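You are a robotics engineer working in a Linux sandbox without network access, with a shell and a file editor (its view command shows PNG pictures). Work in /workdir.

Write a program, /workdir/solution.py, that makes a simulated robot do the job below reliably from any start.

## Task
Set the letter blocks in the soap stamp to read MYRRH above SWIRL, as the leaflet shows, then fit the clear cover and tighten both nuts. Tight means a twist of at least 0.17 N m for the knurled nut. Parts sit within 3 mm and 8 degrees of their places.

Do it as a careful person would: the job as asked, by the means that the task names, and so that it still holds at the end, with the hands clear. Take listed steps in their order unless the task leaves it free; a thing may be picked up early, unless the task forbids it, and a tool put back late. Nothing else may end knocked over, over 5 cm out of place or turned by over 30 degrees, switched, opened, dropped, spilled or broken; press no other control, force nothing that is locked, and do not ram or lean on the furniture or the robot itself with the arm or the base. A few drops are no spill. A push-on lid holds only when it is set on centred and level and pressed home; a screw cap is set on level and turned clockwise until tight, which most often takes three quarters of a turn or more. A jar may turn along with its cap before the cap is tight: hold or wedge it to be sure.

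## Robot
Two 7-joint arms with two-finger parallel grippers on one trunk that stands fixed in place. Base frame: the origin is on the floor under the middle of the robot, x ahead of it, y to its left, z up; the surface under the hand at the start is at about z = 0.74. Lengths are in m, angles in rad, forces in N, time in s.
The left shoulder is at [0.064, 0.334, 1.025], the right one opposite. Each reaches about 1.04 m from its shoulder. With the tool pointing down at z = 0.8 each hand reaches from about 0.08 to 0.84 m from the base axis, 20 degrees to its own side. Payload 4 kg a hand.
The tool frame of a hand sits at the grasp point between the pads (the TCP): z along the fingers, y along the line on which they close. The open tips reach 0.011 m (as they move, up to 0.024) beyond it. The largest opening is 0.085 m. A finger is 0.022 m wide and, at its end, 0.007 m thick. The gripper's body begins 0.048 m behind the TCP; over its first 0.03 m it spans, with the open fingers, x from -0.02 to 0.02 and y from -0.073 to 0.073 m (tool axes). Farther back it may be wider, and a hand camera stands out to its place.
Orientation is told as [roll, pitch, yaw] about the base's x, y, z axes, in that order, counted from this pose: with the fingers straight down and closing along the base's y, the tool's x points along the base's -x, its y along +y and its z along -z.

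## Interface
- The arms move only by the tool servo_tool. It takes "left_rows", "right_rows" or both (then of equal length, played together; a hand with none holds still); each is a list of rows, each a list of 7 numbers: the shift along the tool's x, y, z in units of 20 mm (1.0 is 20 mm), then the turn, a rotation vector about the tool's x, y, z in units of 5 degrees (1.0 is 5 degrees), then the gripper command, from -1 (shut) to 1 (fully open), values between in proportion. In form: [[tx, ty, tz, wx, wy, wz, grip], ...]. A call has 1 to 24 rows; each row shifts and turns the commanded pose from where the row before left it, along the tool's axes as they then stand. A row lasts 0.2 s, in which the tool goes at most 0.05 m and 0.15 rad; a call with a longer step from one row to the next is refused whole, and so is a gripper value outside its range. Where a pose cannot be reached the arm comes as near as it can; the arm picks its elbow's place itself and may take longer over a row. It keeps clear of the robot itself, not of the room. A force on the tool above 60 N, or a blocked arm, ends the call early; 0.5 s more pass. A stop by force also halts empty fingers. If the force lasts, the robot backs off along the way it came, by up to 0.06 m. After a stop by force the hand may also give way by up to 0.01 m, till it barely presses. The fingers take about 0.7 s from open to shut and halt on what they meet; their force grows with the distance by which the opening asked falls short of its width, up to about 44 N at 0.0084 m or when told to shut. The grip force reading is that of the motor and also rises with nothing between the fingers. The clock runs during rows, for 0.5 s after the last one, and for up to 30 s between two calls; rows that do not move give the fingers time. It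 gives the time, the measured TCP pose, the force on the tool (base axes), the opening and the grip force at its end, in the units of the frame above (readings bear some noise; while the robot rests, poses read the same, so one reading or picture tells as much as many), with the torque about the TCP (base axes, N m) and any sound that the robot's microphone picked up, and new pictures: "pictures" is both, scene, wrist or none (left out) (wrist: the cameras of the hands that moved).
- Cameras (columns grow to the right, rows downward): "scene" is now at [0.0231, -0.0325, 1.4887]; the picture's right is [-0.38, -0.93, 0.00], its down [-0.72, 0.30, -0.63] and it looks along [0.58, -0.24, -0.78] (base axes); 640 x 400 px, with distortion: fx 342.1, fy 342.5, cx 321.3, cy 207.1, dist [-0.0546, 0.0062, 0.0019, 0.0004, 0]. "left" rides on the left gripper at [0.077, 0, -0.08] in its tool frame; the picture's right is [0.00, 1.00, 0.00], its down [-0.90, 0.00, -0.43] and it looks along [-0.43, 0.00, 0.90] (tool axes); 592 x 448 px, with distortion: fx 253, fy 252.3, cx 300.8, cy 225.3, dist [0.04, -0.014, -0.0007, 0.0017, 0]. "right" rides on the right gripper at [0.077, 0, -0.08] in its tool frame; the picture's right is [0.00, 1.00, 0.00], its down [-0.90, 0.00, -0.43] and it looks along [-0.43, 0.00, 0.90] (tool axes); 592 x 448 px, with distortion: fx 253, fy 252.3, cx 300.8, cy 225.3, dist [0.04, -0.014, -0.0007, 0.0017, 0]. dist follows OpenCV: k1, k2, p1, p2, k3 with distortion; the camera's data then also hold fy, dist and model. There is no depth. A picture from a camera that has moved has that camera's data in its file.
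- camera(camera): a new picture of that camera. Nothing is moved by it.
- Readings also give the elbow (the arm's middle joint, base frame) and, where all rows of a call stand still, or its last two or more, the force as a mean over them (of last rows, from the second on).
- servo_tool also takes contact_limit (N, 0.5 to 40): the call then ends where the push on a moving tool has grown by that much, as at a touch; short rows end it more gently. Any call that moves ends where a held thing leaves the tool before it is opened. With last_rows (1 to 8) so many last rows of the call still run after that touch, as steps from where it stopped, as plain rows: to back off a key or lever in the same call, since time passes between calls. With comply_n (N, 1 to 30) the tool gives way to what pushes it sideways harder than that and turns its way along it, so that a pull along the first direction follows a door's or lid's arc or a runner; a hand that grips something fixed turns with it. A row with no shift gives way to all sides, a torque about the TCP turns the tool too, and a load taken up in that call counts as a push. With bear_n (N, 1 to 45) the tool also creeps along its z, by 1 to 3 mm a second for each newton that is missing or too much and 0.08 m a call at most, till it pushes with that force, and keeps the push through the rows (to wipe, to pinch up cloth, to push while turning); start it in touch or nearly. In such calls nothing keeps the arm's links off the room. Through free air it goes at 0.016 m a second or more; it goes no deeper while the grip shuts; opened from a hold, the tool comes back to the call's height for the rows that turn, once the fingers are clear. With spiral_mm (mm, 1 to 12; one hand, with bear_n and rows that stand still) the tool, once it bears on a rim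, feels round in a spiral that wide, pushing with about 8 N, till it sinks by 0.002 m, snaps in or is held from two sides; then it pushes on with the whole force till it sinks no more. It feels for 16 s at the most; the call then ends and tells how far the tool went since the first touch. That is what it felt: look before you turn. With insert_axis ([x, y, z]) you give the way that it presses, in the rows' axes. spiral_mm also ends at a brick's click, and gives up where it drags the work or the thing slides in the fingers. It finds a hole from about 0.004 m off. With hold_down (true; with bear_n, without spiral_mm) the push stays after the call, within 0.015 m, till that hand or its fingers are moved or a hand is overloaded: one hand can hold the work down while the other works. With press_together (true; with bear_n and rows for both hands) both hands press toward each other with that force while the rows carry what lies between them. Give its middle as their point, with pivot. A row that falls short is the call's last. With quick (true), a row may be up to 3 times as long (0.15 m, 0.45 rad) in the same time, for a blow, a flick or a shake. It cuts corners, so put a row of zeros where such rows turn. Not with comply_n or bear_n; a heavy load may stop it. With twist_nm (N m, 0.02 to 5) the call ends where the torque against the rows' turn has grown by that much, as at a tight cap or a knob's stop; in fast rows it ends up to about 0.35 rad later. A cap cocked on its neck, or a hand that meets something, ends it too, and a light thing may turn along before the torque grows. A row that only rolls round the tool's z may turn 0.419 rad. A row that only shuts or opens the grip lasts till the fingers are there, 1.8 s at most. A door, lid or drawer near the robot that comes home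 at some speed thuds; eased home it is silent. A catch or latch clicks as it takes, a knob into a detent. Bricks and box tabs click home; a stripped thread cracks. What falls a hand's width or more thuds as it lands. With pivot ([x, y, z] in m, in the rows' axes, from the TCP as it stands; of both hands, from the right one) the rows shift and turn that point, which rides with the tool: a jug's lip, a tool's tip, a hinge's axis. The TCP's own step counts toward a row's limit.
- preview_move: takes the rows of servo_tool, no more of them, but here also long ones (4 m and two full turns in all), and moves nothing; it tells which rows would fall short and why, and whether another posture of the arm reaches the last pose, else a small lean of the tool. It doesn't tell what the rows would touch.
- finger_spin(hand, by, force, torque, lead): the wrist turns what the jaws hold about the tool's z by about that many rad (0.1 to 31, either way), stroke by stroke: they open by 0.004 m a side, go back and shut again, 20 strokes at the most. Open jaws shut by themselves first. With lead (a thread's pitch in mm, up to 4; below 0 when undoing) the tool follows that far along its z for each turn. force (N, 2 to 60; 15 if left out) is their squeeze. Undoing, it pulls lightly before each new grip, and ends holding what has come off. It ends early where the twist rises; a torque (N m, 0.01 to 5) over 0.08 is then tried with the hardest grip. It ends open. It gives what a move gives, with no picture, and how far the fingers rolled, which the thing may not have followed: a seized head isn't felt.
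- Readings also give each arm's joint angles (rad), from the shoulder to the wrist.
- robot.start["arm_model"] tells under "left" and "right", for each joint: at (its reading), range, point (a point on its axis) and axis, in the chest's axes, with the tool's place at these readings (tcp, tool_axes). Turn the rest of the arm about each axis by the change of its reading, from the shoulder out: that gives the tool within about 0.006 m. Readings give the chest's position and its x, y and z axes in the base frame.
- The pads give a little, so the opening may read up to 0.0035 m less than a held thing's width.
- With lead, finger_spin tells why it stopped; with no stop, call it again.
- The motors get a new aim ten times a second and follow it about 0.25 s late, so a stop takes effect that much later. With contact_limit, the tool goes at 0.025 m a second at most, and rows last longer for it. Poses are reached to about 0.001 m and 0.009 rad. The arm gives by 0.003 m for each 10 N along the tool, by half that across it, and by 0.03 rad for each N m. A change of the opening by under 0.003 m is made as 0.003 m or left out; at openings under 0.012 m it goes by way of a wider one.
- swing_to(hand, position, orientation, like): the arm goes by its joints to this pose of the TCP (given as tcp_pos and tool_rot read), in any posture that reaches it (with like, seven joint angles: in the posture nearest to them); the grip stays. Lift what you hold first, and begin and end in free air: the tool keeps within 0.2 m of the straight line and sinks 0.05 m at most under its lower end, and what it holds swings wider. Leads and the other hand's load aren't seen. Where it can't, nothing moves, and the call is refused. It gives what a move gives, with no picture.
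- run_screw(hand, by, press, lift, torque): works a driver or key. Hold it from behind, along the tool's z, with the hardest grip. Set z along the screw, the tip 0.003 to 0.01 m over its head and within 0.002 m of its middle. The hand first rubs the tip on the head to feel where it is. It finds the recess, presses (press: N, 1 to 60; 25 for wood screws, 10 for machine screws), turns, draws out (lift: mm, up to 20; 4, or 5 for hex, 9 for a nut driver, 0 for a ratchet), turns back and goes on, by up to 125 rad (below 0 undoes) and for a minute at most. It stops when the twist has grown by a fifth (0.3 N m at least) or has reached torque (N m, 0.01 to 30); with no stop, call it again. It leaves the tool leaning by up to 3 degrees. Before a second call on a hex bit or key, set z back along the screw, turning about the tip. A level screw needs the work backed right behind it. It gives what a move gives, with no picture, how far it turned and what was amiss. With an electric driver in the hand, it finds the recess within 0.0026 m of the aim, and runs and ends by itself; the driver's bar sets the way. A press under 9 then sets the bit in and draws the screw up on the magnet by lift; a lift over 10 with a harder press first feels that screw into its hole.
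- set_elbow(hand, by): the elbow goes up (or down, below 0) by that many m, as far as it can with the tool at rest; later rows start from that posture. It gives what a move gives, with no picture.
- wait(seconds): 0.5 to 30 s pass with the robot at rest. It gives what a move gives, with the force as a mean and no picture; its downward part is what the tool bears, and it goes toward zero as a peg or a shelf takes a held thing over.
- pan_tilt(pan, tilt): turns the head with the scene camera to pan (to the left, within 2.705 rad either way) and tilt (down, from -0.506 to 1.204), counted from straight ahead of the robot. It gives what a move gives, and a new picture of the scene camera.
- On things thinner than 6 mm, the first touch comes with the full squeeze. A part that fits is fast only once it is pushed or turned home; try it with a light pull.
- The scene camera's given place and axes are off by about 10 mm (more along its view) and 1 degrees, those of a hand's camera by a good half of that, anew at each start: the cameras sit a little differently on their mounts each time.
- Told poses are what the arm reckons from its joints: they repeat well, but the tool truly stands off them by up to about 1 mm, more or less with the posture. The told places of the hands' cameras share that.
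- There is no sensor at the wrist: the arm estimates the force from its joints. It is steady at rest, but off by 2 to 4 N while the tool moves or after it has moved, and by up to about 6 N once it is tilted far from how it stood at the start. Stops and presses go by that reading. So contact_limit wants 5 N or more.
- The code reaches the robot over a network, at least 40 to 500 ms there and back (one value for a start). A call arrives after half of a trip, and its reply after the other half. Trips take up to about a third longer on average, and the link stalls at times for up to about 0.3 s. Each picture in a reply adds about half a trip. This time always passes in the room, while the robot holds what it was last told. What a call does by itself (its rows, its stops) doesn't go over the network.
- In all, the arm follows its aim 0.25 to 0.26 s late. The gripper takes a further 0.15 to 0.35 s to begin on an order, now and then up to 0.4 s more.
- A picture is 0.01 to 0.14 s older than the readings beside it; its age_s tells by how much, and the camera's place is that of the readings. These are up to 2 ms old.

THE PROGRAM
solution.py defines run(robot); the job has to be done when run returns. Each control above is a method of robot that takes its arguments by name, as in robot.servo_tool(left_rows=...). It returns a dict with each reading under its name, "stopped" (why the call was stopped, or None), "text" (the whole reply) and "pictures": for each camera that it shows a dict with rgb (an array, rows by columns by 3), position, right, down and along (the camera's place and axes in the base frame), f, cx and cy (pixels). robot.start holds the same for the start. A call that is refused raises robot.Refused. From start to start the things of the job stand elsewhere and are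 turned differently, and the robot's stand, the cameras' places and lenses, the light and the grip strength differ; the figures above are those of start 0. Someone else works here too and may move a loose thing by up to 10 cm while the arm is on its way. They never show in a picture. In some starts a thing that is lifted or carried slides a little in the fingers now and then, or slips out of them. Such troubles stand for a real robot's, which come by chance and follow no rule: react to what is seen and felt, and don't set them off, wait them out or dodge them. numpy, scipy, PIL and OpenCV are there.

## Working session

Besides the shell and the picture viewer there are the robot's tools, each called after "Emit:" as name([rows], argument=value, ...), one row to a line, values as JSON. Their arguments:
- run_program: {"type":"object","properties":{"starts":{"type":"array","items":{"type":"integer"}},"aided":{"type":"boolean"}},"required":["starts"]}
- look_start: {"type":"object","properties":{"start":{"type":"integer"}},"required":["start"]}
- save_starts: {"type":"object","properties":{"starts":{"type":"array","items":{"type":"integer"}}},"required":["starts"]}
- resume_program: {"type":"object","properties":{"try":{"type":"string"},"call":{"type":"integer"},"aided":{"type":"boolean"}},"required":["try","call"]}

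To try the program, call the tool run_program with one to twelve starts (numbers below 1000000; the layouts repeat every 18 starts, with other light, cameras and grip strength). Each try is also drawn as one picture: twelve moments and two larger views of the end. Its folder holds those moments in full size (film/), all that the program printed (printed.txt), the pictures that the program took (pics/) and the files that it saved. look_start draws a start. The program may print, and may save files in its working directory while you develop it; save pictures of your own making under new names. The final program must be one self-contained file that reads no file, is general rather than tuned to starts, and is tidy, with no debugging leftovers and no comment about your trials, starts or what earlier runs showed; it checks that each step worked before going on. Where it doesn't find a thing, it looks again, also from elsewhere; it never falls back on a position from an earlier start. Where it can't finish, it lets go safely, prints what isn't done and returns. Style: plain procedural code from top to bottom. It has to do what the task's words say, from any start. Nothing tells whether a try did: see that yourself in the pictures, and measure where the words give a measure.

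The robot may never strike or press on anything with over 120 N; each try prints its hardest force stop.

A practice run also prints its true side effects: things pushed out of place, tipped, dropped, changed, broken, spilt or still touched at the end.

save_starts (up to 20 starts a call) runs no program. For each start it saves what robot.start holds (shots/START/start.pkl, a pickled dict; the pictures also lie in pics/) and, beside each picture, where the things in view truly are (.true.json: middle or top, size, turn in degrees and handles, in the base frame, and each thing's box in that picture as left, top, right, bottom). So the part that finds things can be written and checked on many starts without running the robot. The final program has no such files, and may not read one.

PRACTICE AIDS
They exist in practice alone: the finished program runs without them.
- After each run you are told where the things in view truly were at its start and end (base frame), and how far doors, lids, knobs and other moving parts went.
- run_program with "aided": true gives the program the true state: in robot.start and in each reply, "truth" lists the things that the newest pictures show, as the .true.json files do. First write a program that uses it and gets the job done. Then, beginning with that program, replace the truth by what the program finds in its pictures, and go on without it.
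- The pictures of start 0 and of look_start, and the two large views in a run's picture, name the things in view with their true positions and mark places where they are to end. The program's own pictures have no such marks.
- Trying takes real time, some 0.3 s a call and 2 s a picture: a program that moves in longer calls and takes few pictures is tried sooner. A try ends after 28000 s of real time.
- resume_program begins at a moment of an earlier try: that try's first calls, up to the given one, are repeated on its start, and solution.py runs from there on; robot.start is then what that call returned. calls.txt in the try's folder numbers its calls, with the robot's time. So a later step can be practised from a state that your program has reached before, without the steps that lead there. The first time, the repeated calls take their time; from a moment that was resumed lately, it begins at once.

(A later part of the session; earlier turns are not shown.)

```bash
cd /workdir && cat src/p3.py && cat dev/t64.py dev/t63.py
```

```text
# ---------------------------------------------------------------- matching shapes

def peak_offset(before, peak, after):
    """Where a parabola through three evenly spaced values peaks, from the middle one."""
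    bend = before - 2 * peak + after
    return float(np.clip((before - after) / (2 * bend), -0.5, 0.5)) if bend < 0 else 0.0


def best_match(view, image, pattern, guess, reach, turns, cell):
    """Shifts and turns a pattern on its level. Gives the best correlation and the place for it.

    pattern(place) draws the thing as seen from above in its own axes, with pixels of size cell.
    """
    results = []
    for turn in turns:
        place = guess[0], about_z(turn) @ guess[1]
        drawing = pattern(place)
        steps = round(reach / cell)
        grid = plane_grid((drawing.shape[1] // 2 + steps) * cell, (drawing.shape[0] // 2 + steps) * cell, cell)
        scores = cv2.matchTemplate(rectify(view, image, to_base(place, grid)), drawing, cv2.TM_CCOEFF_NORMED)
        row, column = np.unravel_index(scores.argmax(), scores.shape)
        padded = np.pad(scores, 1, mode="reflect")
        x = column - steps + peak_offset(*padded[row + 1, column:column + 3])
        y = steps - row - peak_offset(*padded[row:row + 3, column + 1])
        results.append((float(scores.max()), to_base(place, [x * cell, y * cell, 0])))
    scores = [score for score, _ in results]
    best = int(np.argmax(scores))
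    between = peak_offset(*scores[best - 1:best + 2]) if 0 < best < len(turns) - 1 else 0.0
    turn = np.interp(best + between, range(len(turns)), turns)
    return scores[best], (results[best][1], about_z(turn) @ guess[1])


def silhouette(view, place, parts, half_length, half_width, cell):
    """Convex parts, each with its shade, drawn where the camera sees them on the level of place."""
    canvas = np.zeros(plane_grid(half_length, half_width, cell).shape[:2], np.uint8)
    middle = np.array(canvas.shape[::-1]) // 2
    eye = to_local(place, view["position"])
    for solid, shade in parts:
        rays = to_local(place, solid) - eye
        flat = eye[:2] - rays[:, :2] * eye[2] / np.minimum(rays[:, 2:], -0.01)
        corners = np.round((flat * [1, -1] / cell + middle) * 16).astype(np.int32)
        cv2.fillConvexPoly(canvas, cv2.convexHull(corners), 255 * shade, cv2.LINE_AA, 4)
    return smooth(canvas / 255, 1.0)


def patches(view, material, level, least_area, most_area, known=()):
    """The patches of a material that have such an area, as places on this level with x along their length.

    What lies behind the known solids is left out.
    """
    cell = 1.5 * MM
    below = np.r_[on_level(view, view["centre"] - [0, 60], level)[:2], level]
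    half = min(0.32, 1.3 * (view["position"][2] - level))
    grid = plane_grid(half, half, cell) + below
    mask = (rectify(view, materials(view)[material] * (1 - hidden_mask(view, known)), grid) > 0.5).astype(np.uint8)
    mask = cv2.morphologyEx(closed(mask, 3), cv2.MORPH_OPEN, np.ones((3, 3), np.uint8))
    _, labels, stats, _ = cv2.connectedComponentsWithStats(mask)
    found = [grid[labels == label] for label in range(1, len(stats))
             if least_area < stats[label, 4] * cell ** 2 < most_area]
    return [(points.mean(0), about_z(heading(np.linalg.eigh(np.cov(points.T))[1][:, 2])))
            for points in found if not behind_leaflet(view, points.mean(0))]


def fully_seen(view, solids):
    """Whether these solids lie within the picture, and not behind the fingers."""
    inside = in_picture(view, project(view, np.vstack(solids))).all()
    return inside and not (solids_mask(view, solids) & hidden_mask(view)).any()


# ---------------------------------------------------------------- the leaflets

def paper_rim(view):
    """Points of the table's level along the lower rim of the paper that hangs into the picture."""
    paper = closed((materials(view)["paper"] > 0.5).astype(np.uint8), 7)
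    _, labels, stats, _ = cv2.connectedComponentsWithStats(paper)
    paper = np.isin(labels, 1 + np.flatnonzero((stats[1:, 1] < 3) & (stats[1:, 4] > 400)))
    rim = [on_level(view, (column, np.flatnonzero(paper[:, column])[-1] + 1), TABLE)
           for column in range(0, paper.shape[1], 2) if paper[:, column].any()]
    return [point for point in rim if abs(point[1] - view["position"][1]) < 0.27]


def find_leaflets(views):
    """Each leaflet as the place of the middle of its foot, with x outward, and its half length."""
    points, leaflets = np.array([point for view in views for point in paper_rim(view)]), []
    while len(points) > 12:
        lines = []
        for angle in np.radians(np.arange(-12, 12.1, 0.5)):
            depths = points @ about_z(angle)[:, 0]
            near = np.abs(depths[:, None] - depths) < 3 * MM
            lines.append((near.sum(1).max(), angle, near[near.sum(1).argmax()]))
        _, angle, on_line = max(lines, key=lambda line: line[0])
        local = points @ about_z(angle)
        depth = np.median(local[on_line, 0])
        along = np.sort(local[np.abs(local[:, 0] - depth) < 6 * MM, 1])
        run = max(np.split(along, np.flatnonzero(np.diff(along) > 0.09) + 1), key=len)
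        if len(run) < 12 or run[-1] - run[0] < 0.03:
            break
        middle = about_z(angle) @ [depth, (run[0] + run[-1]) / 2, TABLE]
        leaflets.append(((middle, about_z(angle)), (run[-1] - run[0]) / 2))
        points = points[(local[:, 1] < run[0] - 0.09) | (local[:, 1] > run[-1] + 0.09)]
    return leaflets


def leaflet_clearance(points):
    """How far each point stays from the leaning leaflets; below 0 it lies behind one."""
    clearance = np.ones(len(points))
    for foot, half_length in state.leaflets:
        x, y, z = to_local(foot, points).T
        ahead = z * math.sin(LEAFLET_LEAN) - x * math.cos(LEAFLET_LEAN)
        clearance = np.minimum(clearance, np.maximum(ahead, np.abs(y) - half_length))
    return clearance


def behind_leaflet(view, point):
    """Whether the ray to this point meets a leaflet, so that what it shows is only printed."""
    ray = (point - view["position"]) * (view["position"][2] - TABLE) / (view["position"][2] - point[2])
    return (leaflet_clearance(view["position"] + np.linspace(0, 1, 30)[:, None] * ray) < 0).any()


# ---------------------------------------------------------------- finding the body, and the camera by it

def body_parts(body):
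    sockets = [to_base(body, rectangle(SOCKET_LENGTH, SOCKET_WIDTH) + socket) for socket in SOCKETS]
    return [(body_slab(body, 12 * MM), 1)] + [(solid, 0) for solid in sockets + body_solids(body)]


def match_body(view, guess, reach, turns):
    """Looks for the body around a guess. Gives its place, the share of its edges that fit, and these."""
    teal = materials(view)["teal"]
    for cell, reach, turns in ((2 * MM, reach, turns), (1 * MM, 4 * MM, range(-6, 7, 2))):
        _, guess = best_match(view, teal, lambda place: silhouette(
            view, place, body_parts(place), 0.088, 0.052, cell), guess, reach, np.radians(turns), cell)
    return fit_body(view, right_way_round(view, guess))


def right_way_round(view, body):
    """The body's two ends are alike: the blocks that are set tell which is which, else its last place."""
    def fitness(place):
        reads = [match_face(view, seat_place(place, slot), TEXT[slot], 2 * MM, [0])[0] for slot in state.filled]
        kept = place[1][:, 0] @ state.body[1][:, 0] > 0 if state.body else 0
        return sum(read > 0.78 for read in reads) + kept / 2

    return max((body, (body[0], about_z(math.pi) @ body[1])), key=fitness)


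def find_body(views):
    """The body's place in the view that shows it best, or None."""
    best, most = None, 50
    for view in views:
        for patch in patches(view, "teal", TABLE + BODY_HEIGHT, 0.002, 0.02):
            body, share, edges = match_body(view, patch, 0.03, range(0, 360 if state.filled else 180, 8))
            if share > 0.45 and share * len(edges[0]) > most and in_range(view, body[0]):
                best, most = body, share * len(edges[0])
    return best


def camera_offset(views):
    """The shift that brings the camera's told positions in line with the tool's; it may also sit off along its view."""
    shifts = np.vstack([np.c_[np.eye(3), view["told"][1][:, 2]] for view in views])
    gaps = np.concatenate([view["mount"] - view["told"][0] for view in views])
    return np.linalg.lstsq(shifts, gaps, rcond=None)[0][:3]


def calibrate(views, body):
    """Finds the errors and the body's place that best explain the near views of it. True if they do it well."""
    state.camera_offset = camera_offset(views)
    views = [view for view in views if flat_distance(view["position"], body[0]) < 0.22]
    fits = [match_body(view, body, 0.03, range(-9, 10, 3)) for view in views]
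    seen = [(view, edges) for view, (_, share, edges) in zip(views, fits) if share > 0.6]
    if len(seen) < 5:
        return False

    def place_of(values):
        return level_place(values[7], values[8], TABLE + BODY_HEIGHT, values[9])

    def misfits(values):
        parts = [edge_errors(aim_view(view, values), place_of(values), edges) for view, edges in seen]
        return np.concatenate(parts + [values[:3] / 0.006, values[3:6] / 0.01, values[6:7] / 0.001])

    values = solve(misfits, np.r_[state.errors, body[0][:2], heading(body[1][:, 0])], scale=1.0)
    log("calibrate", len(seen), np.percentile(np.abs(misfits(values)), 85).round(2), (state.camera_offset / MM).round(1))
    if np.percentile(np.abs(misfits(values)), 85) < 1.2:
        state.errors, state.body, state.calibrated = values[:7], place_of(values), True
    return state.calibrated


from data import *
init(0); MM=0.001
D=pickle.load(open('/tmp/leaf.pkl','rb'))
old=S.paper_rim
def rim(view):
    grid = S.plane_grid(0.12, 0.27, MM)[::3] + [0.82, view["position"][1], S.TABLE]
    before, near, far, after = (S.rectify(view, view["rgb"], grid + [shift * MM, 0, 0]) for shift in (-4, -1, 1, 4))
    step = (far - near).mean(2)
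    plain = np.maximum(np.ptp(before, axis=2), np.ptp(after, axis=2)) < 0.17
    steepest = step >= cv2.dilate(step, np.ones((1, 9), np.uint8))
    before, after = before.mean(2), after.mean(2)
    return list(grid[steepest & plain & (before > 0.55) & (after > np.maximum(0.95, R * before)) & S.in_picture(view, S.project(view, grid), 6)])
for run,V in D.items():
    V=[{k:(x.astype(np.float32) if k=='rgb' else x) for k,x in v.items() if k!='materials'} for v in V]
    out=[]
    for f,R in ((old,0),(rim,1.1),(rim,1.15)):
        S.paper_rim=f
        out.append(' '.join('%.3f[%.2f,%.2f]'%(f[0][0],f[0][1]-h,f[0][1]+h) for f,h in sorted(S.find_leaflets(V),key=lambda f:f[0][0][1])).ljust(37))
    print(run[-2:].ljust(3),'|'.join(out))
from data import *
runs=[os.path.basename(p) for p in sorted(glob.glob('/workdir/runs/03[689]*')+glob.glob('/workdir/runs/041*'),key=lambda p:int(p.split('start')[1])%18)]
out={}; seen=set()
for run in runs:
    k=int(run.split('start')[1])
    if k in seen: continue
    seen.add(k)
    L=looks(run); err=[e for e in L if e['things']][0]['errors']
    X=[e for e in L if 'get_to_know' in e['who'] and 'views_of' not in e['who']][-3:]
    V=[view_of(dict(x,errors=err)) for x in X]
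    out[run]=[{**v,'rgb':v['rgb'].astype(np.float16)} for v in V]
    F=S.find_leaflets(V); foot,half=max(F,key=lambda f:f[1])
    ys=np.linspace(-half+0.01,half-0.01,60); P=[];T=[]
    for v in V:
        rgb=S.smooth(v['rgb'],0.8)
        for store,x in ((P,0.006),(T,-0.012)):
            pts=S.to_base(foot,np.c_[0*ys+x,ys,0*ys]); px=S.project(v,pts); ok=S.in_picture(v,px)&(abs(pts[:,1]-v['position'][1])<0.27)
            store+=list(S.remap(rgb,px[None])[0][ok])
    f=lambda A:(np.percentile(np.array(A).mean(1),[5,50,95]).round(2),np.percentile((np.array(A)[:,0]-np.array(A)[:,2])/(np.array(A).mean(1)+0.1),[5,50,95]).round(2))
    r=np.array(P).mean(1)/np.array(T).mean(1) if len(P)==len(T) else [0]
    print(run[1:].ljust(10),'paper',*f(P),'table',*f(T),'ratio',np.percentile(r,[5,50]).round(2))
pickle.dump(out,open('/tmp/leaf.pkl','wb'))
```

```bash
cd /workdir && cat src/p4.py src/p5.py
```

```text
# ---------------------------------------------------------------- finding blocks, nuts and the cover

def make_thing(kind, place, score=1.0, letter="", rest="upright"):
    return SimpleNamespace(kind=kind, place=place, score=score, letter=letter, rest=rest)


def moved(thing, place):
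    return SimpleNamespace(**{**vars(thing), "place": place})


@functools.lru_cache(maxsize=None)
def face_drawing(letters, blur):
    """A block's top with the mean of these letters over the red bar, blurred by tenths of a millimetre."""
    face = np.ones((161, 131, 3), np.float32)
    for letter in letters:
        ink = np.zeros(face.shape[:2], np.uint8)
        stroke = np.array(STROKES[letter]) * [10, -10] + [65, 80]
        cv2.polylines(ink, [np.round(stroke).astype(np.int32)], False, 1, 15)
        face -= 0.72 * ink[..., None] / len(letters)
    face[139:156, 13:118] = [0.67, 0.25, 0.23]
    return cv2.GaussianBlur(face, (0, 0), blur, borderType=cv2.BORDER_REPLICATE)[::5, ::5].copy()


def match_face(view, guess, letters, reach, turns):
    blur = round(0.9 * np.linalg.norm(guess[0] - view["position"]) / view["focal"][0] / (0.1 * MM))
    return best_match(view, view["rgb"], lambda _: face_drawing(letters, blur), guess, reach,
                      np.radians(turns), 0.5 * MM)


def read_block(view, guess):
    """The upright block near this place, or None."""
    score, place = match_face(view, guess, "".join(STROKES), 2.5 * MM, range(-12, 13, 6))
    if score < 0.45:
        return None
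    letter = max(STROKES, key=lambda letter: match_face(view, place, letter, 1.5 * MM, (-4, 0, 4))[0])
    score, place = match_face(view, place, letter, 1.5 * MM, range(-8, 9, 2))
    return make_thing("block", place, score, letter) if score > 0.82 else None


def small_spots(view, image, level, least, most_area):
    """The small spots where the image stands out by more than least: middle and heading of each."""
    image = cv2.morphologyEx(smooth(image, 0.8), cv2.MORPH_TOPHAT, np.ones((17, 17), np.uint8))
    mask = image > np.maximum(least, 0.55 * cv2.dilate(image, np.ones((5, 5), np.uint8)))
    _, labels, stats, middles = cv2.connectedComponentsWithStats((mask & (hidden_mask(view) == 0)).astype(np.uint8))
    spots = []
    for label in range(1, len(stats)):
        point = on_level(view, middles[label], level)
        pixel_size = (point - view["position"]) @ view["axes"][:, 2] / view["focal"][0]
        if stats[label, 4] >= 5 and stats[label, 4] * pixel_size ** 2 < most_area and in_range(view, point):
            along = np.linalg.eigh(np.cov(np.nonzero(labels == label)[::-1]))[1][:, 1]
            spots.append((point, heading(on_level(view, middles[label] + along, level) - point)))
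    return spots


def in_range(view, point):
    """Whether the camera is near enough and steep enough over this point to tell what stands there."""
    height = view["position"][2] - point[2]
    return flat_distance(point, view["position"]) < min(1.15 * height, 0.22) and not behind_leaflet(view, point)


def find_upright_blocks(view):
    red, green, _ = cv2.split(view["rgb"])
    redness = (red - green).clip(0) / cv2.dilate(smooth(green, 1), np.ones((7, 7), np.uint8)).clip(0.5)
    blocks = []
    for bar, yaw in small_spots(view, redness, TABLE + BLOCK_HEIGHT, 0.09, 70 * MM ** 2):
        for axes in (about_z(yaw), about_z(yaw + math.pi)):
            blocks.append(read_block(view, (bar + BAR_OFFSET * axes[:, 1], axes)))
    return strongest([block for block in blocks if block])


def best_of(things):
    return max(things, key=lambda thing: thing.score)


def strongest(things):
    """Of things that claim the same spot, only the one that matches best."""
    kept = []
    for thing in sorted(things, key=lambda thing: -thing.score):
        if all(flat_distance(thing.place[0], other.place[0]) > 12 * MM for other in kept):
            kept.append(thing)
    return kept


def nut_solids(place):
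    return [to_base(place, drum(NUT_RADIUS, (0, -KNURL_HEIGHT))),
            to_base(place, drum(BOSS_RADIUS, (-KNURL_HEIGHT, -NUT_HEIGHT)))]


def hull_marks(view, solid):
    """Pixels along the outline of a convex solid, and the outward normal at each."""
    hull = cv2.convexHull(project(view, solid).astype(np.float32))[:, 0]
    pixels, directions = polygon_marks(cv2.approxPolyDP(hull, 0.3, True)[:, 0], 1.5)
    return pixels, directions[:, ::-1] * [1, -1]


def nut_marks(view, nut):
    """The marks along a nut's outline and, counting double, round its bore if that faces the camera."""
    solids, top = solids_of(nut), own_place(nut)
    pixels, normals = join_marks([hull_marks(view, solid) for solid in solids])
    outer = sample(solids_mask(view, solids), pixels + 2 * normals) == 0
    eye = to_local(top, view["position"]) + NUT_HEIGHT / 2 * UP
    bore = hull_marks(view, to_base(top, drum(BORE_RADIUS, (0 if eye[2] > 0 else -NUT_HEIGHT,))))
    return join_marks([(pixels[outer], normals[outer])] + [bore] * 2 * int(abs(eye[2]) > 0.25 * np.linalg.norm(eye)))


def match_nut(view, hidden, nut, turn, reach):
    """The nut, turned so and shifted within reach to where most of its marks show as the edges of something dark."""
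    nut = moved(nut, (nut.place[0], about_z(turn) @ nut.place[1]))
    pixels, normals = nut_marks(view, nut)
    visible = in_picture(view, pixels) & (sample(hidden, pixels) == 0)
    origins = (nut.place[0] + reach * plane_grid(1, 1, 1 / 12)).reshape(-1, 3)
    pixels = pixels + (project(view, origins) - project(view, nut.place[0]))[:, None]
    inner, outer = (remap(materials(view)["darkness"], pixels + side * normals) for side in (-1.2, 1.2))
    shares = ramp(inner - outer, 0.03, 0.3) @ visible / max(visible.sum(), 0.75 * len(visible))
    return make_thing("nut", (origins[shares.argmax()], nut.place[1]), shares.max(), rest=nut.rest)


def read_nut(view, hidden, point, is_bore):
    """The nut near this point, or None. Where the picture leaves it open how it rests, it counts as upright."""
    nuts = []
    for rest in ("upright", *RESTS["nut"]):
        nut = on_the_table(make_thing("nut", (point, np.eye(3)), rest=rest))
        if rest in ("cone", "rim"):
            nut = best_of(match_nut(view, hidden, nut, turn, 12 * MM) for turn in turns_round(24))
            nuts.append(best_of(match_nut(view, hidden, nut, turn, 2 * MM) for turn in np.radians(range(-9, 10, 3))))
        else:
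            nuts.append(match_nut(view, hidden, nut, 0.0, 0.0 if is_bore else 9 * MM))
    nuts[0].score += 0.1
    best = best_of(nuts)
    best.score > 0.62 and log("nut", best.place[0].round(4), best.rest, round(np.degrees(heading(best.place[1][:, 0]))), [round(float(n.score), 2) for n in nuts])
    least = 0.83 if not is_bore else 0.65 if best.rest == "upright" else 0.77
    return best if best.score > least else None


def find_bores(view):
    """The middles of the round holes in grey things that are as high as a nut."""
    darkness, bores = materials(view)["darkness"], []
    round_hole = smooth(np.linalg.norm(plane_grid(5.5 * MM, 5.5 * MM, 0.25 * MM), axis=2) > BORE_RADIUS, 3)
    for spot, _ in small_spots(view, darkness, TABLE + NUT_HEIGHT, 0.25, 80 * MM ** 2):
        score, (bore, _) = best_match(view, -darkness, lambda _: round_hole, (spot, np.eye(3)), 2 * MM, [0], 0.25 * MM)
        ring, middle = (rectify(view, view["rgb"], bore + drum(radius, (0,))[None])[0] for radius in (6 * MM, MM))
        if score > 0.6 and middle.mean() / 0.65 < np.median(ring) < 0.9 and np.ptp(ring.mean(0)) < 0.25 * ring.mean():
            bores.append(bore)
    return bores


def find_nuts(view, known):
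    """The nuts in sight, apart from the known solids: those whose bores show, then other dark patches."""
    hidden = hidden_mask(view, known)
    nuts = list(filter(None, (read_nut(view, hidden, bore, True) for bore in find_bores(view))))
    known = known + [solid for nut in nuts for solid in solids_of(nut)]
    for point, _ in patches(view, "dark", TABLE + 10 * MM, 1.5e-4, 1.5e-3, known):
        nuts.append(read_nut(view, hidden, point, False) if in_sight(view, point) else None)
    return strongest([nut for nut in nuts if nut])


def cover_solids(place):
    """The handle with its rounded edges, and the plate."""
    half, round_off = np.array([HANDLE_LENGTH, HANDLE_WIDTH, HANDLE_HEIGHT]) / 2, 2 * MM
    handle = np.vstack([box(*np.outer(half - round_off * (1 - axis), [-1, 1])) for axis in np.eye(3)])
    plate = box((-COVER_LENGTH / 2, COVER_LENGTH / 2), (-COVER_WIDTH / 2, COVER_WIDTH / 2), (0, -COVER_THICKNESS))
    return [to_base(place, handle + half * UP), to_base(place, plate)]


def fit_plate(view, guess):
    """Refines the cover's place on the faint outline of its plate; None if that does not show."""
    tint, hidden = smooth(tealness(view), 0.8), hidden_mask(view, cover_solids(guess)[:1])
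    points, directions = polygon_marks(rectangle(COVER_LENGTH, COVER_WIDTH), 3 * MM, 3 * MM)
    facing = ((to_local(guess, view["position"]) - points) * np.cross(directions, UP)).sum(1) > 0
    marks = points - COVER_THICKNESS * facing[:, None] * UP, directions
    cover = guess
    for reach in (10, 6, 3, 2):
        edges, visible = find_edges(view, tint, cover, marks, reach, hidden, 0.008)
        if len(edges[0]) < 30:
            return None
        x, y, yaw = solve(lambda v: np.r_[edge_errors(view, level_place(v[0], v[1], guess[0][2], v[2]), edges),
                                          (v[:2] - guess[0][:2]) / MM],
                          np.r_[cover[0][:2], heading(cover[1][:, 0])])
        cover = level_place(x, y, guess[0][2], yaw)
    return cover if (np.abs(edge_errors(view, cover, edges)) < 1).sum() > 0.4 * visible else None


def match_handle(view, guess, reach, turns):
    """How well the cover's wooden handle shows near this place of the cover, and where."""
    for cell, reach, turns in ((1.5 * MM, reach, turns), (0.5 * MM, 3 * MM, range(-9, 10, 3))):
        score, guess = best_match(view, materials(view)["wood"], lambda place: silhouette(
            view, place, [(cover_solids(place)[0], 1)], 0.045, 0.036, cell), guess, reach, np.radians(turns), cell)
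    return score, guess


def find_covers(view):
    covers = []
    for patch in patches(view, "wood", TABLE + COVER_THICKNESS + HANDLE_HEIGHT / 2, 3e-4, 2e-3):
        if in_range(view, patch[0]):
            score, place = match_handle(view, raised(patch, -HANDLE_HEIGHT / 2), 6 * MM, range(0, 180, 10))
            covers.append(make_thing("cover", score > 0.8 and fit_plate(view, place), score))
    return [cover for cover in covers if cover.place]


def own_place(thing):
    """The place of a thing's top. The place that is kept of a fallen part is level, amid its head or knurl."""
    if thing.rest == "upright":
        return thing.place
    lean, turn = np.radians(RESTS[thing.kind][thing.rest])
    axes = thing.place[1] @ about_y(lean) @ about_z(turn)
    return thing.place[0] + (HEAD_HEIGHT if thing.kind == "block" else KNURL_HEIGHT) / 2 * axes[:, 2], axes


def solids_of(thing):
    """Convex pieces that make up a thing."""
    if thing.kind == "body":
        return ([body_slab(thing.place, BODY_HEIGHT)] + body_solids(thing.place)
                + (cover_solids(cover_place(thing.place))[1:] if state.covered else []))
    return {"nut": nut_solids, "cover": cover_solids}.get(thing.kind, block_solids)(own_place(thing))


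def on_the_table(thing):
    return moved(thing, raised(thing.place, TABLE - np.vstack(solids_of(thing))[:, 2].min()))


def corners_of(thing, tipping=np.eye(3)):
    """The corners of a thing in the axes of its own place, tipped so."""
    return np.vstack(solids_of(moved(thing, (np.zeros(3), tipping))))


def match_outline(view, block, reach, turns):
    """The block where, near its place, its outline best fits what looks like its material."""
    place = block.place
    for cell, reach, turns in ((1.5 * MM, reach, turns), (0.5 * MM, 2 * MM, range(-12, 13, 3))):
        score, place = best_match(view, materials(view)["cream"], lambda place: silhouette(
            view, place, [(solid, 1) for solid in solids_of(moved(block, place))], 0.03, 0.024, cell),
            place, reach, np.radians(turns), cell)
    return make_thing("block", place, score, rest=block.rest)


def find_fallen_blocks(view, known):
    """The blocks in sight that have fallen over on the table, apart from the known solids."""
    blocks = []
    for place in patches(view, "cream", TABLE + 10 * MM, 1.5e-4, 1.3e-3, known):
        if in_sight(view, place[0]):
            guesses = [on_the_table(make_thing("block", place, rest=rest)) for rest in RESTS["block"]]
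            blocks.append(best_of(match_outline(view, guess, 9 * MM, range(0, 360, 15)) for guess in guesses))
    return [block for block in blocks if block.score > (0.88 if block.rest == "top" else 0.81)]


def in_sight(view, point):
    """Whether a block or nut at this point of the table would show in this view."""
    foot = np.r_[point[:2], TABLE]
    return (in_range(view, foot + 1.3 * BLOCK_HEIGHT * UP) and flat_distance(foot, view["position"]) < 0.19
            and fully_seen(view, [foot + drum(17 * MM, (0, BLOCK_HEIGHT), 8)]))


# ---------------------------------------------------------------- keeping track of the table

MAP_CELL = 2.5 * MM
MAP = plane_grid(0.36, 0.62, MAP_CELL) + [0.6, -0.3, RACK_TOP]


def stamp():
    return make_thing("body", state.body)


def on_stamp(point):
    return (np.abs(to_local(state.body, point)[:2]) < [BODY_LENGTH / 2, BODY_WIDTH / 2]).all()


def map_cells(points):
    """The column and the row of the map for each point."""
    return np.round((np.asarray(points) - MAP[0, 0])[..., :2] * [1, -1] / MAP_CELL).astype(np.int32)


def note_racks(view):
    """Adds the wood in this view to the map, and outlines the racks: the wood that is wide enough for one."""
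    in_view = (in_picture(view, project(view, MAP)) & (rectify(view, hidden_mask(view), MAP) == 0)
               & (np.linalg.norm(MAP - view["position"], axis=2) < 1.5 * (view["position"][2] - RACK_TOP)))
    state.wood[in_view] = rectify(view, materials(view)["wood"], MAP)[in_view] > 0.5
    wide = cv2.dilate(cv2.erode(closed(state.wood, 7), np.ones((19, 19), np.uint8)), np.ones((17, 17), np.uint8))
    state.racks = np.zeros_like(wide)
    for contour in cv2.findContours(wide, cv2.RETR_EXTERNAL, cv2.CHAIN_APPROX_SIMPLE)[0]:
        cv2.fillConvexPoly(state.racks, np.round(cv2.boxPoints(cv2.minAreaRect(contour))).astype(np.int32), 1)


def on_rack(point):
    return sample(state.racks, map_cells([point]))[0] > 0


def on_table(thing):
    return not on_stamp(thing.place[0]) and not on_rack(thing.place[0])


def behind_studs(view, point):
    """Whether the ray to this point passes the top of a stud, so that what it shows may be a nut on that."""
    crossing = on_level(view, project(view, point), state.body[0][2] + NUT_SEAT)
    return any(flat_distance(crossing, nut_place(state.body, end)[0]) < NUT_RADIUS for end in (0, 1))


def known_solids():
    return [solid for thing in state.things + [stamp()] for solid in solids_of(thing)]


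def parts_missing(kind):
    """How many of the parts of this kind that are still to be fitted are not known to stand upright on the table."""
    wanted = {"block": [letter for slot, letter in enumerate(TEXT) if slot not in state.filled],
              "cover": [""] * (not state.covered), "nut": [""] * (len(STUDS) - len(state.nutted))}[kind]
    known = [thing.letter for thing in state.things if thing.kind == kind and thing.rest == "upright"]
    return sum((Counter(wanted) - Counter(known)).values())


def note(view):
    """Brings the stamp's place, the racks and the loose things up to date. Gives the things in this view."""
    state.body = find_body([view]) or state.body
    if state.load:
        return []
    note_racks(view)
    found = find_upright_blocks(view) + find_nuts(view, solids_of(stamp())) + find_covers(view)
    for thing in found:
        if thing.letter not in TEXT and not on_stamp(thing.place[0]):
            top = on_level(view, project(view, thing.place[0]), SPARE_TOP)
            thing.kind, thing.place = "spare", (top, thing.place[1])
    found = [thing for thing in found
             if (thing.kind == "spare" or on_table(thing)) and not behind_studs(view, thing.place[0])]
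    kept = [old for old in state.things if (old.rest == "upright" or not in_sight(view, old.place[0]))
            and all(flat_distance(old.place[0], new.place[0]) > 14 * MM for new in found)]
    state.things = found + [old for old in kept if old.kind == "spare" or on_table(old)]
    fallen = list(filter(on_table, find_fallen_blocks(view, known_solids()))) if parts_missing("block") else []
    state.things += fallen
    return found + fallen


def forget(thing):
    state.things = [other for other in state.things if other is not thing]


def height_map(but, rack_height):
    """The height of all that stands on the table, but for one thing; 0 where the table is bare."""
    things = [thing for thing in state.things if thing is not but] + ([] if but and but.kind == "body" else [stamp()])
    heights = np.zeros(MAP.shape[:2], np.float32)
    for solid in sorted((solid for thing in things for solid in solids_of(thing)), key=lambda s: s[:, 2].max()):
        cv2.fillConvexPoly(heights, cv2.convexHull(map_cells(solid)), solid[:, 2].max())
    return np.maximum(heights, state.racks * np.float32(rack_height))


def obstacles(near, but):
    """Points on the tops of all that stands near this point, but for one thing."""
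    heights = height_map(but, RACK_TOP)
    points = np.c_[MAP[heights > 0][:, :2], heights[heights > 0]]
    return points[np.linalg.norm(points[:, :2] - near[:2], axis=1) < 0.22]


def survey_places(wider):
    """Tool places from which the camera sees the whole work area, the far row last."""
    rows = [(0.44, 0.0, (-0.07, -0.32, -0.57)), (0.58, 0.0, (-0.59, -0.32, -0.05)), (0.72, 0.22, (-0.04, -0.32, -0.59))]
    if wider:
        rows = [(0.33, 0.0, (-0.1, -0.45)), (0.46, 0.0, (-0.72, -0.45, -0.2, 0.07)),
                (0.62, 0.15, (0.07, -0.2, -0.45, -0.72)), (0.76, 0.5, (-0.68, -0.45, -0.2, 0.03))]
    return [(np.array([x, y, 0.92]), tool_frame(math.pi, lean)) for x, lean, ys in rows for y in ys]


def look_over(point, aslant=0.0):
    """A view with the camera right above this point, or that far off it, or as near to that as the hand gets."""
    toward = heading(shoulder("right") - point)
    for short, lean, turn in itertools.product((aslant, -aslant, 0.07, -0.07, 0.12), (0.2, 0.45), (0.0, 0.8, -0.8)):
        rotation = tool_frame(toward + turn, lean)
        camera = np.r_[point[:2], TABLE + 0.21] + short * about_z(toward)[:, 0]
        if travel((camera - rotation @ CAMERA_MOUNT, rotation)):
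            break
    return look()


def look_at(thing, aside=0.0):
    """A view of where this thing should be. A nut is seen aslant, which tells its top from its foot."""
    return look_over(thing.place[0], aside + 0.06 * (thing.kind == "nut"))


def search(have_it, hint):
    """Looks at the spot hinted at, then over the whole table from two sets of places, until it is found."""
    note(look_over(hint))
    for wider in (False, True):
        for place in sorted(survey_places(wider), key=lambda place: flat_distance(place[0] + [0.05, 0, 0], hint)):
            if have_it():
                return True
            state.looks_left -= 1
            if state.looks_left < 0:
                raise GiveUp("a part was not found, however often it was looked for")
            if travel(place):
                note(look())
    return have_it()


def find_stamp():
    before = state.body
    if not search(lambda: state.body is not before, before[0]):
        raise GiveUp("the stamp was not found again")


def refit_body(view):
    """Finds the stamp in this view, or else elsewhere. True if it is about where it was thought to be."""
    before = state.body
    body, share, edges = match_body(view, before, 8 * MM, range(-6, 7, 3))
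    log("refit", round(share, 2), len(edges[0]), np.round(apart(body, before), 4))
    if share < 0.45:
        find_stamp()
        return False
    state.body = body
    distance, angle = apart(body, before)
    return distance < 5 * MM and angle < 0.08


def views_of_body():
    """Views of the stamp from several sides."""
    toward, views = heading(shoulder("right") - state.body[0]), []
    for turn, lean in ((1.6, 0), (0, 0), (0, 0.45), (-1.6, 0), (1.3, 0.35), (-1.3, 0.35), (0.8, 0.2), (-0.8, 0.2)):
        if len(views) < 5 and travel(drawn_back((state.body[0], tool_frame(toward + turn, lean)), 0.09 + 0.05 * lean)):
            views.append(look())
    return views


def get_to_know_the_table():
    """Finds the leaflets and the stamp, calibrates the camera on the stamp, and notes all the loose things."""
    for wider in (False, True, False, True):
        views = [look() for place in survey_places(wider) if travel(place)]
        state.leaflets = state.leaflets or find_leaflets(views[-3:])
        state.body = find_body(views)
        if state.body and calibrate(views + views_of_body(), state.body):
            body, views = state.body, [aim_view(view, state.errors) for view in views]
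            state.leaflets = find_leaflets(views[-3:]) or state.leaflets
            for view in views:
                note(view)
            state.body = body
            return
    raise GiveUp("the stamp body was not found")
```

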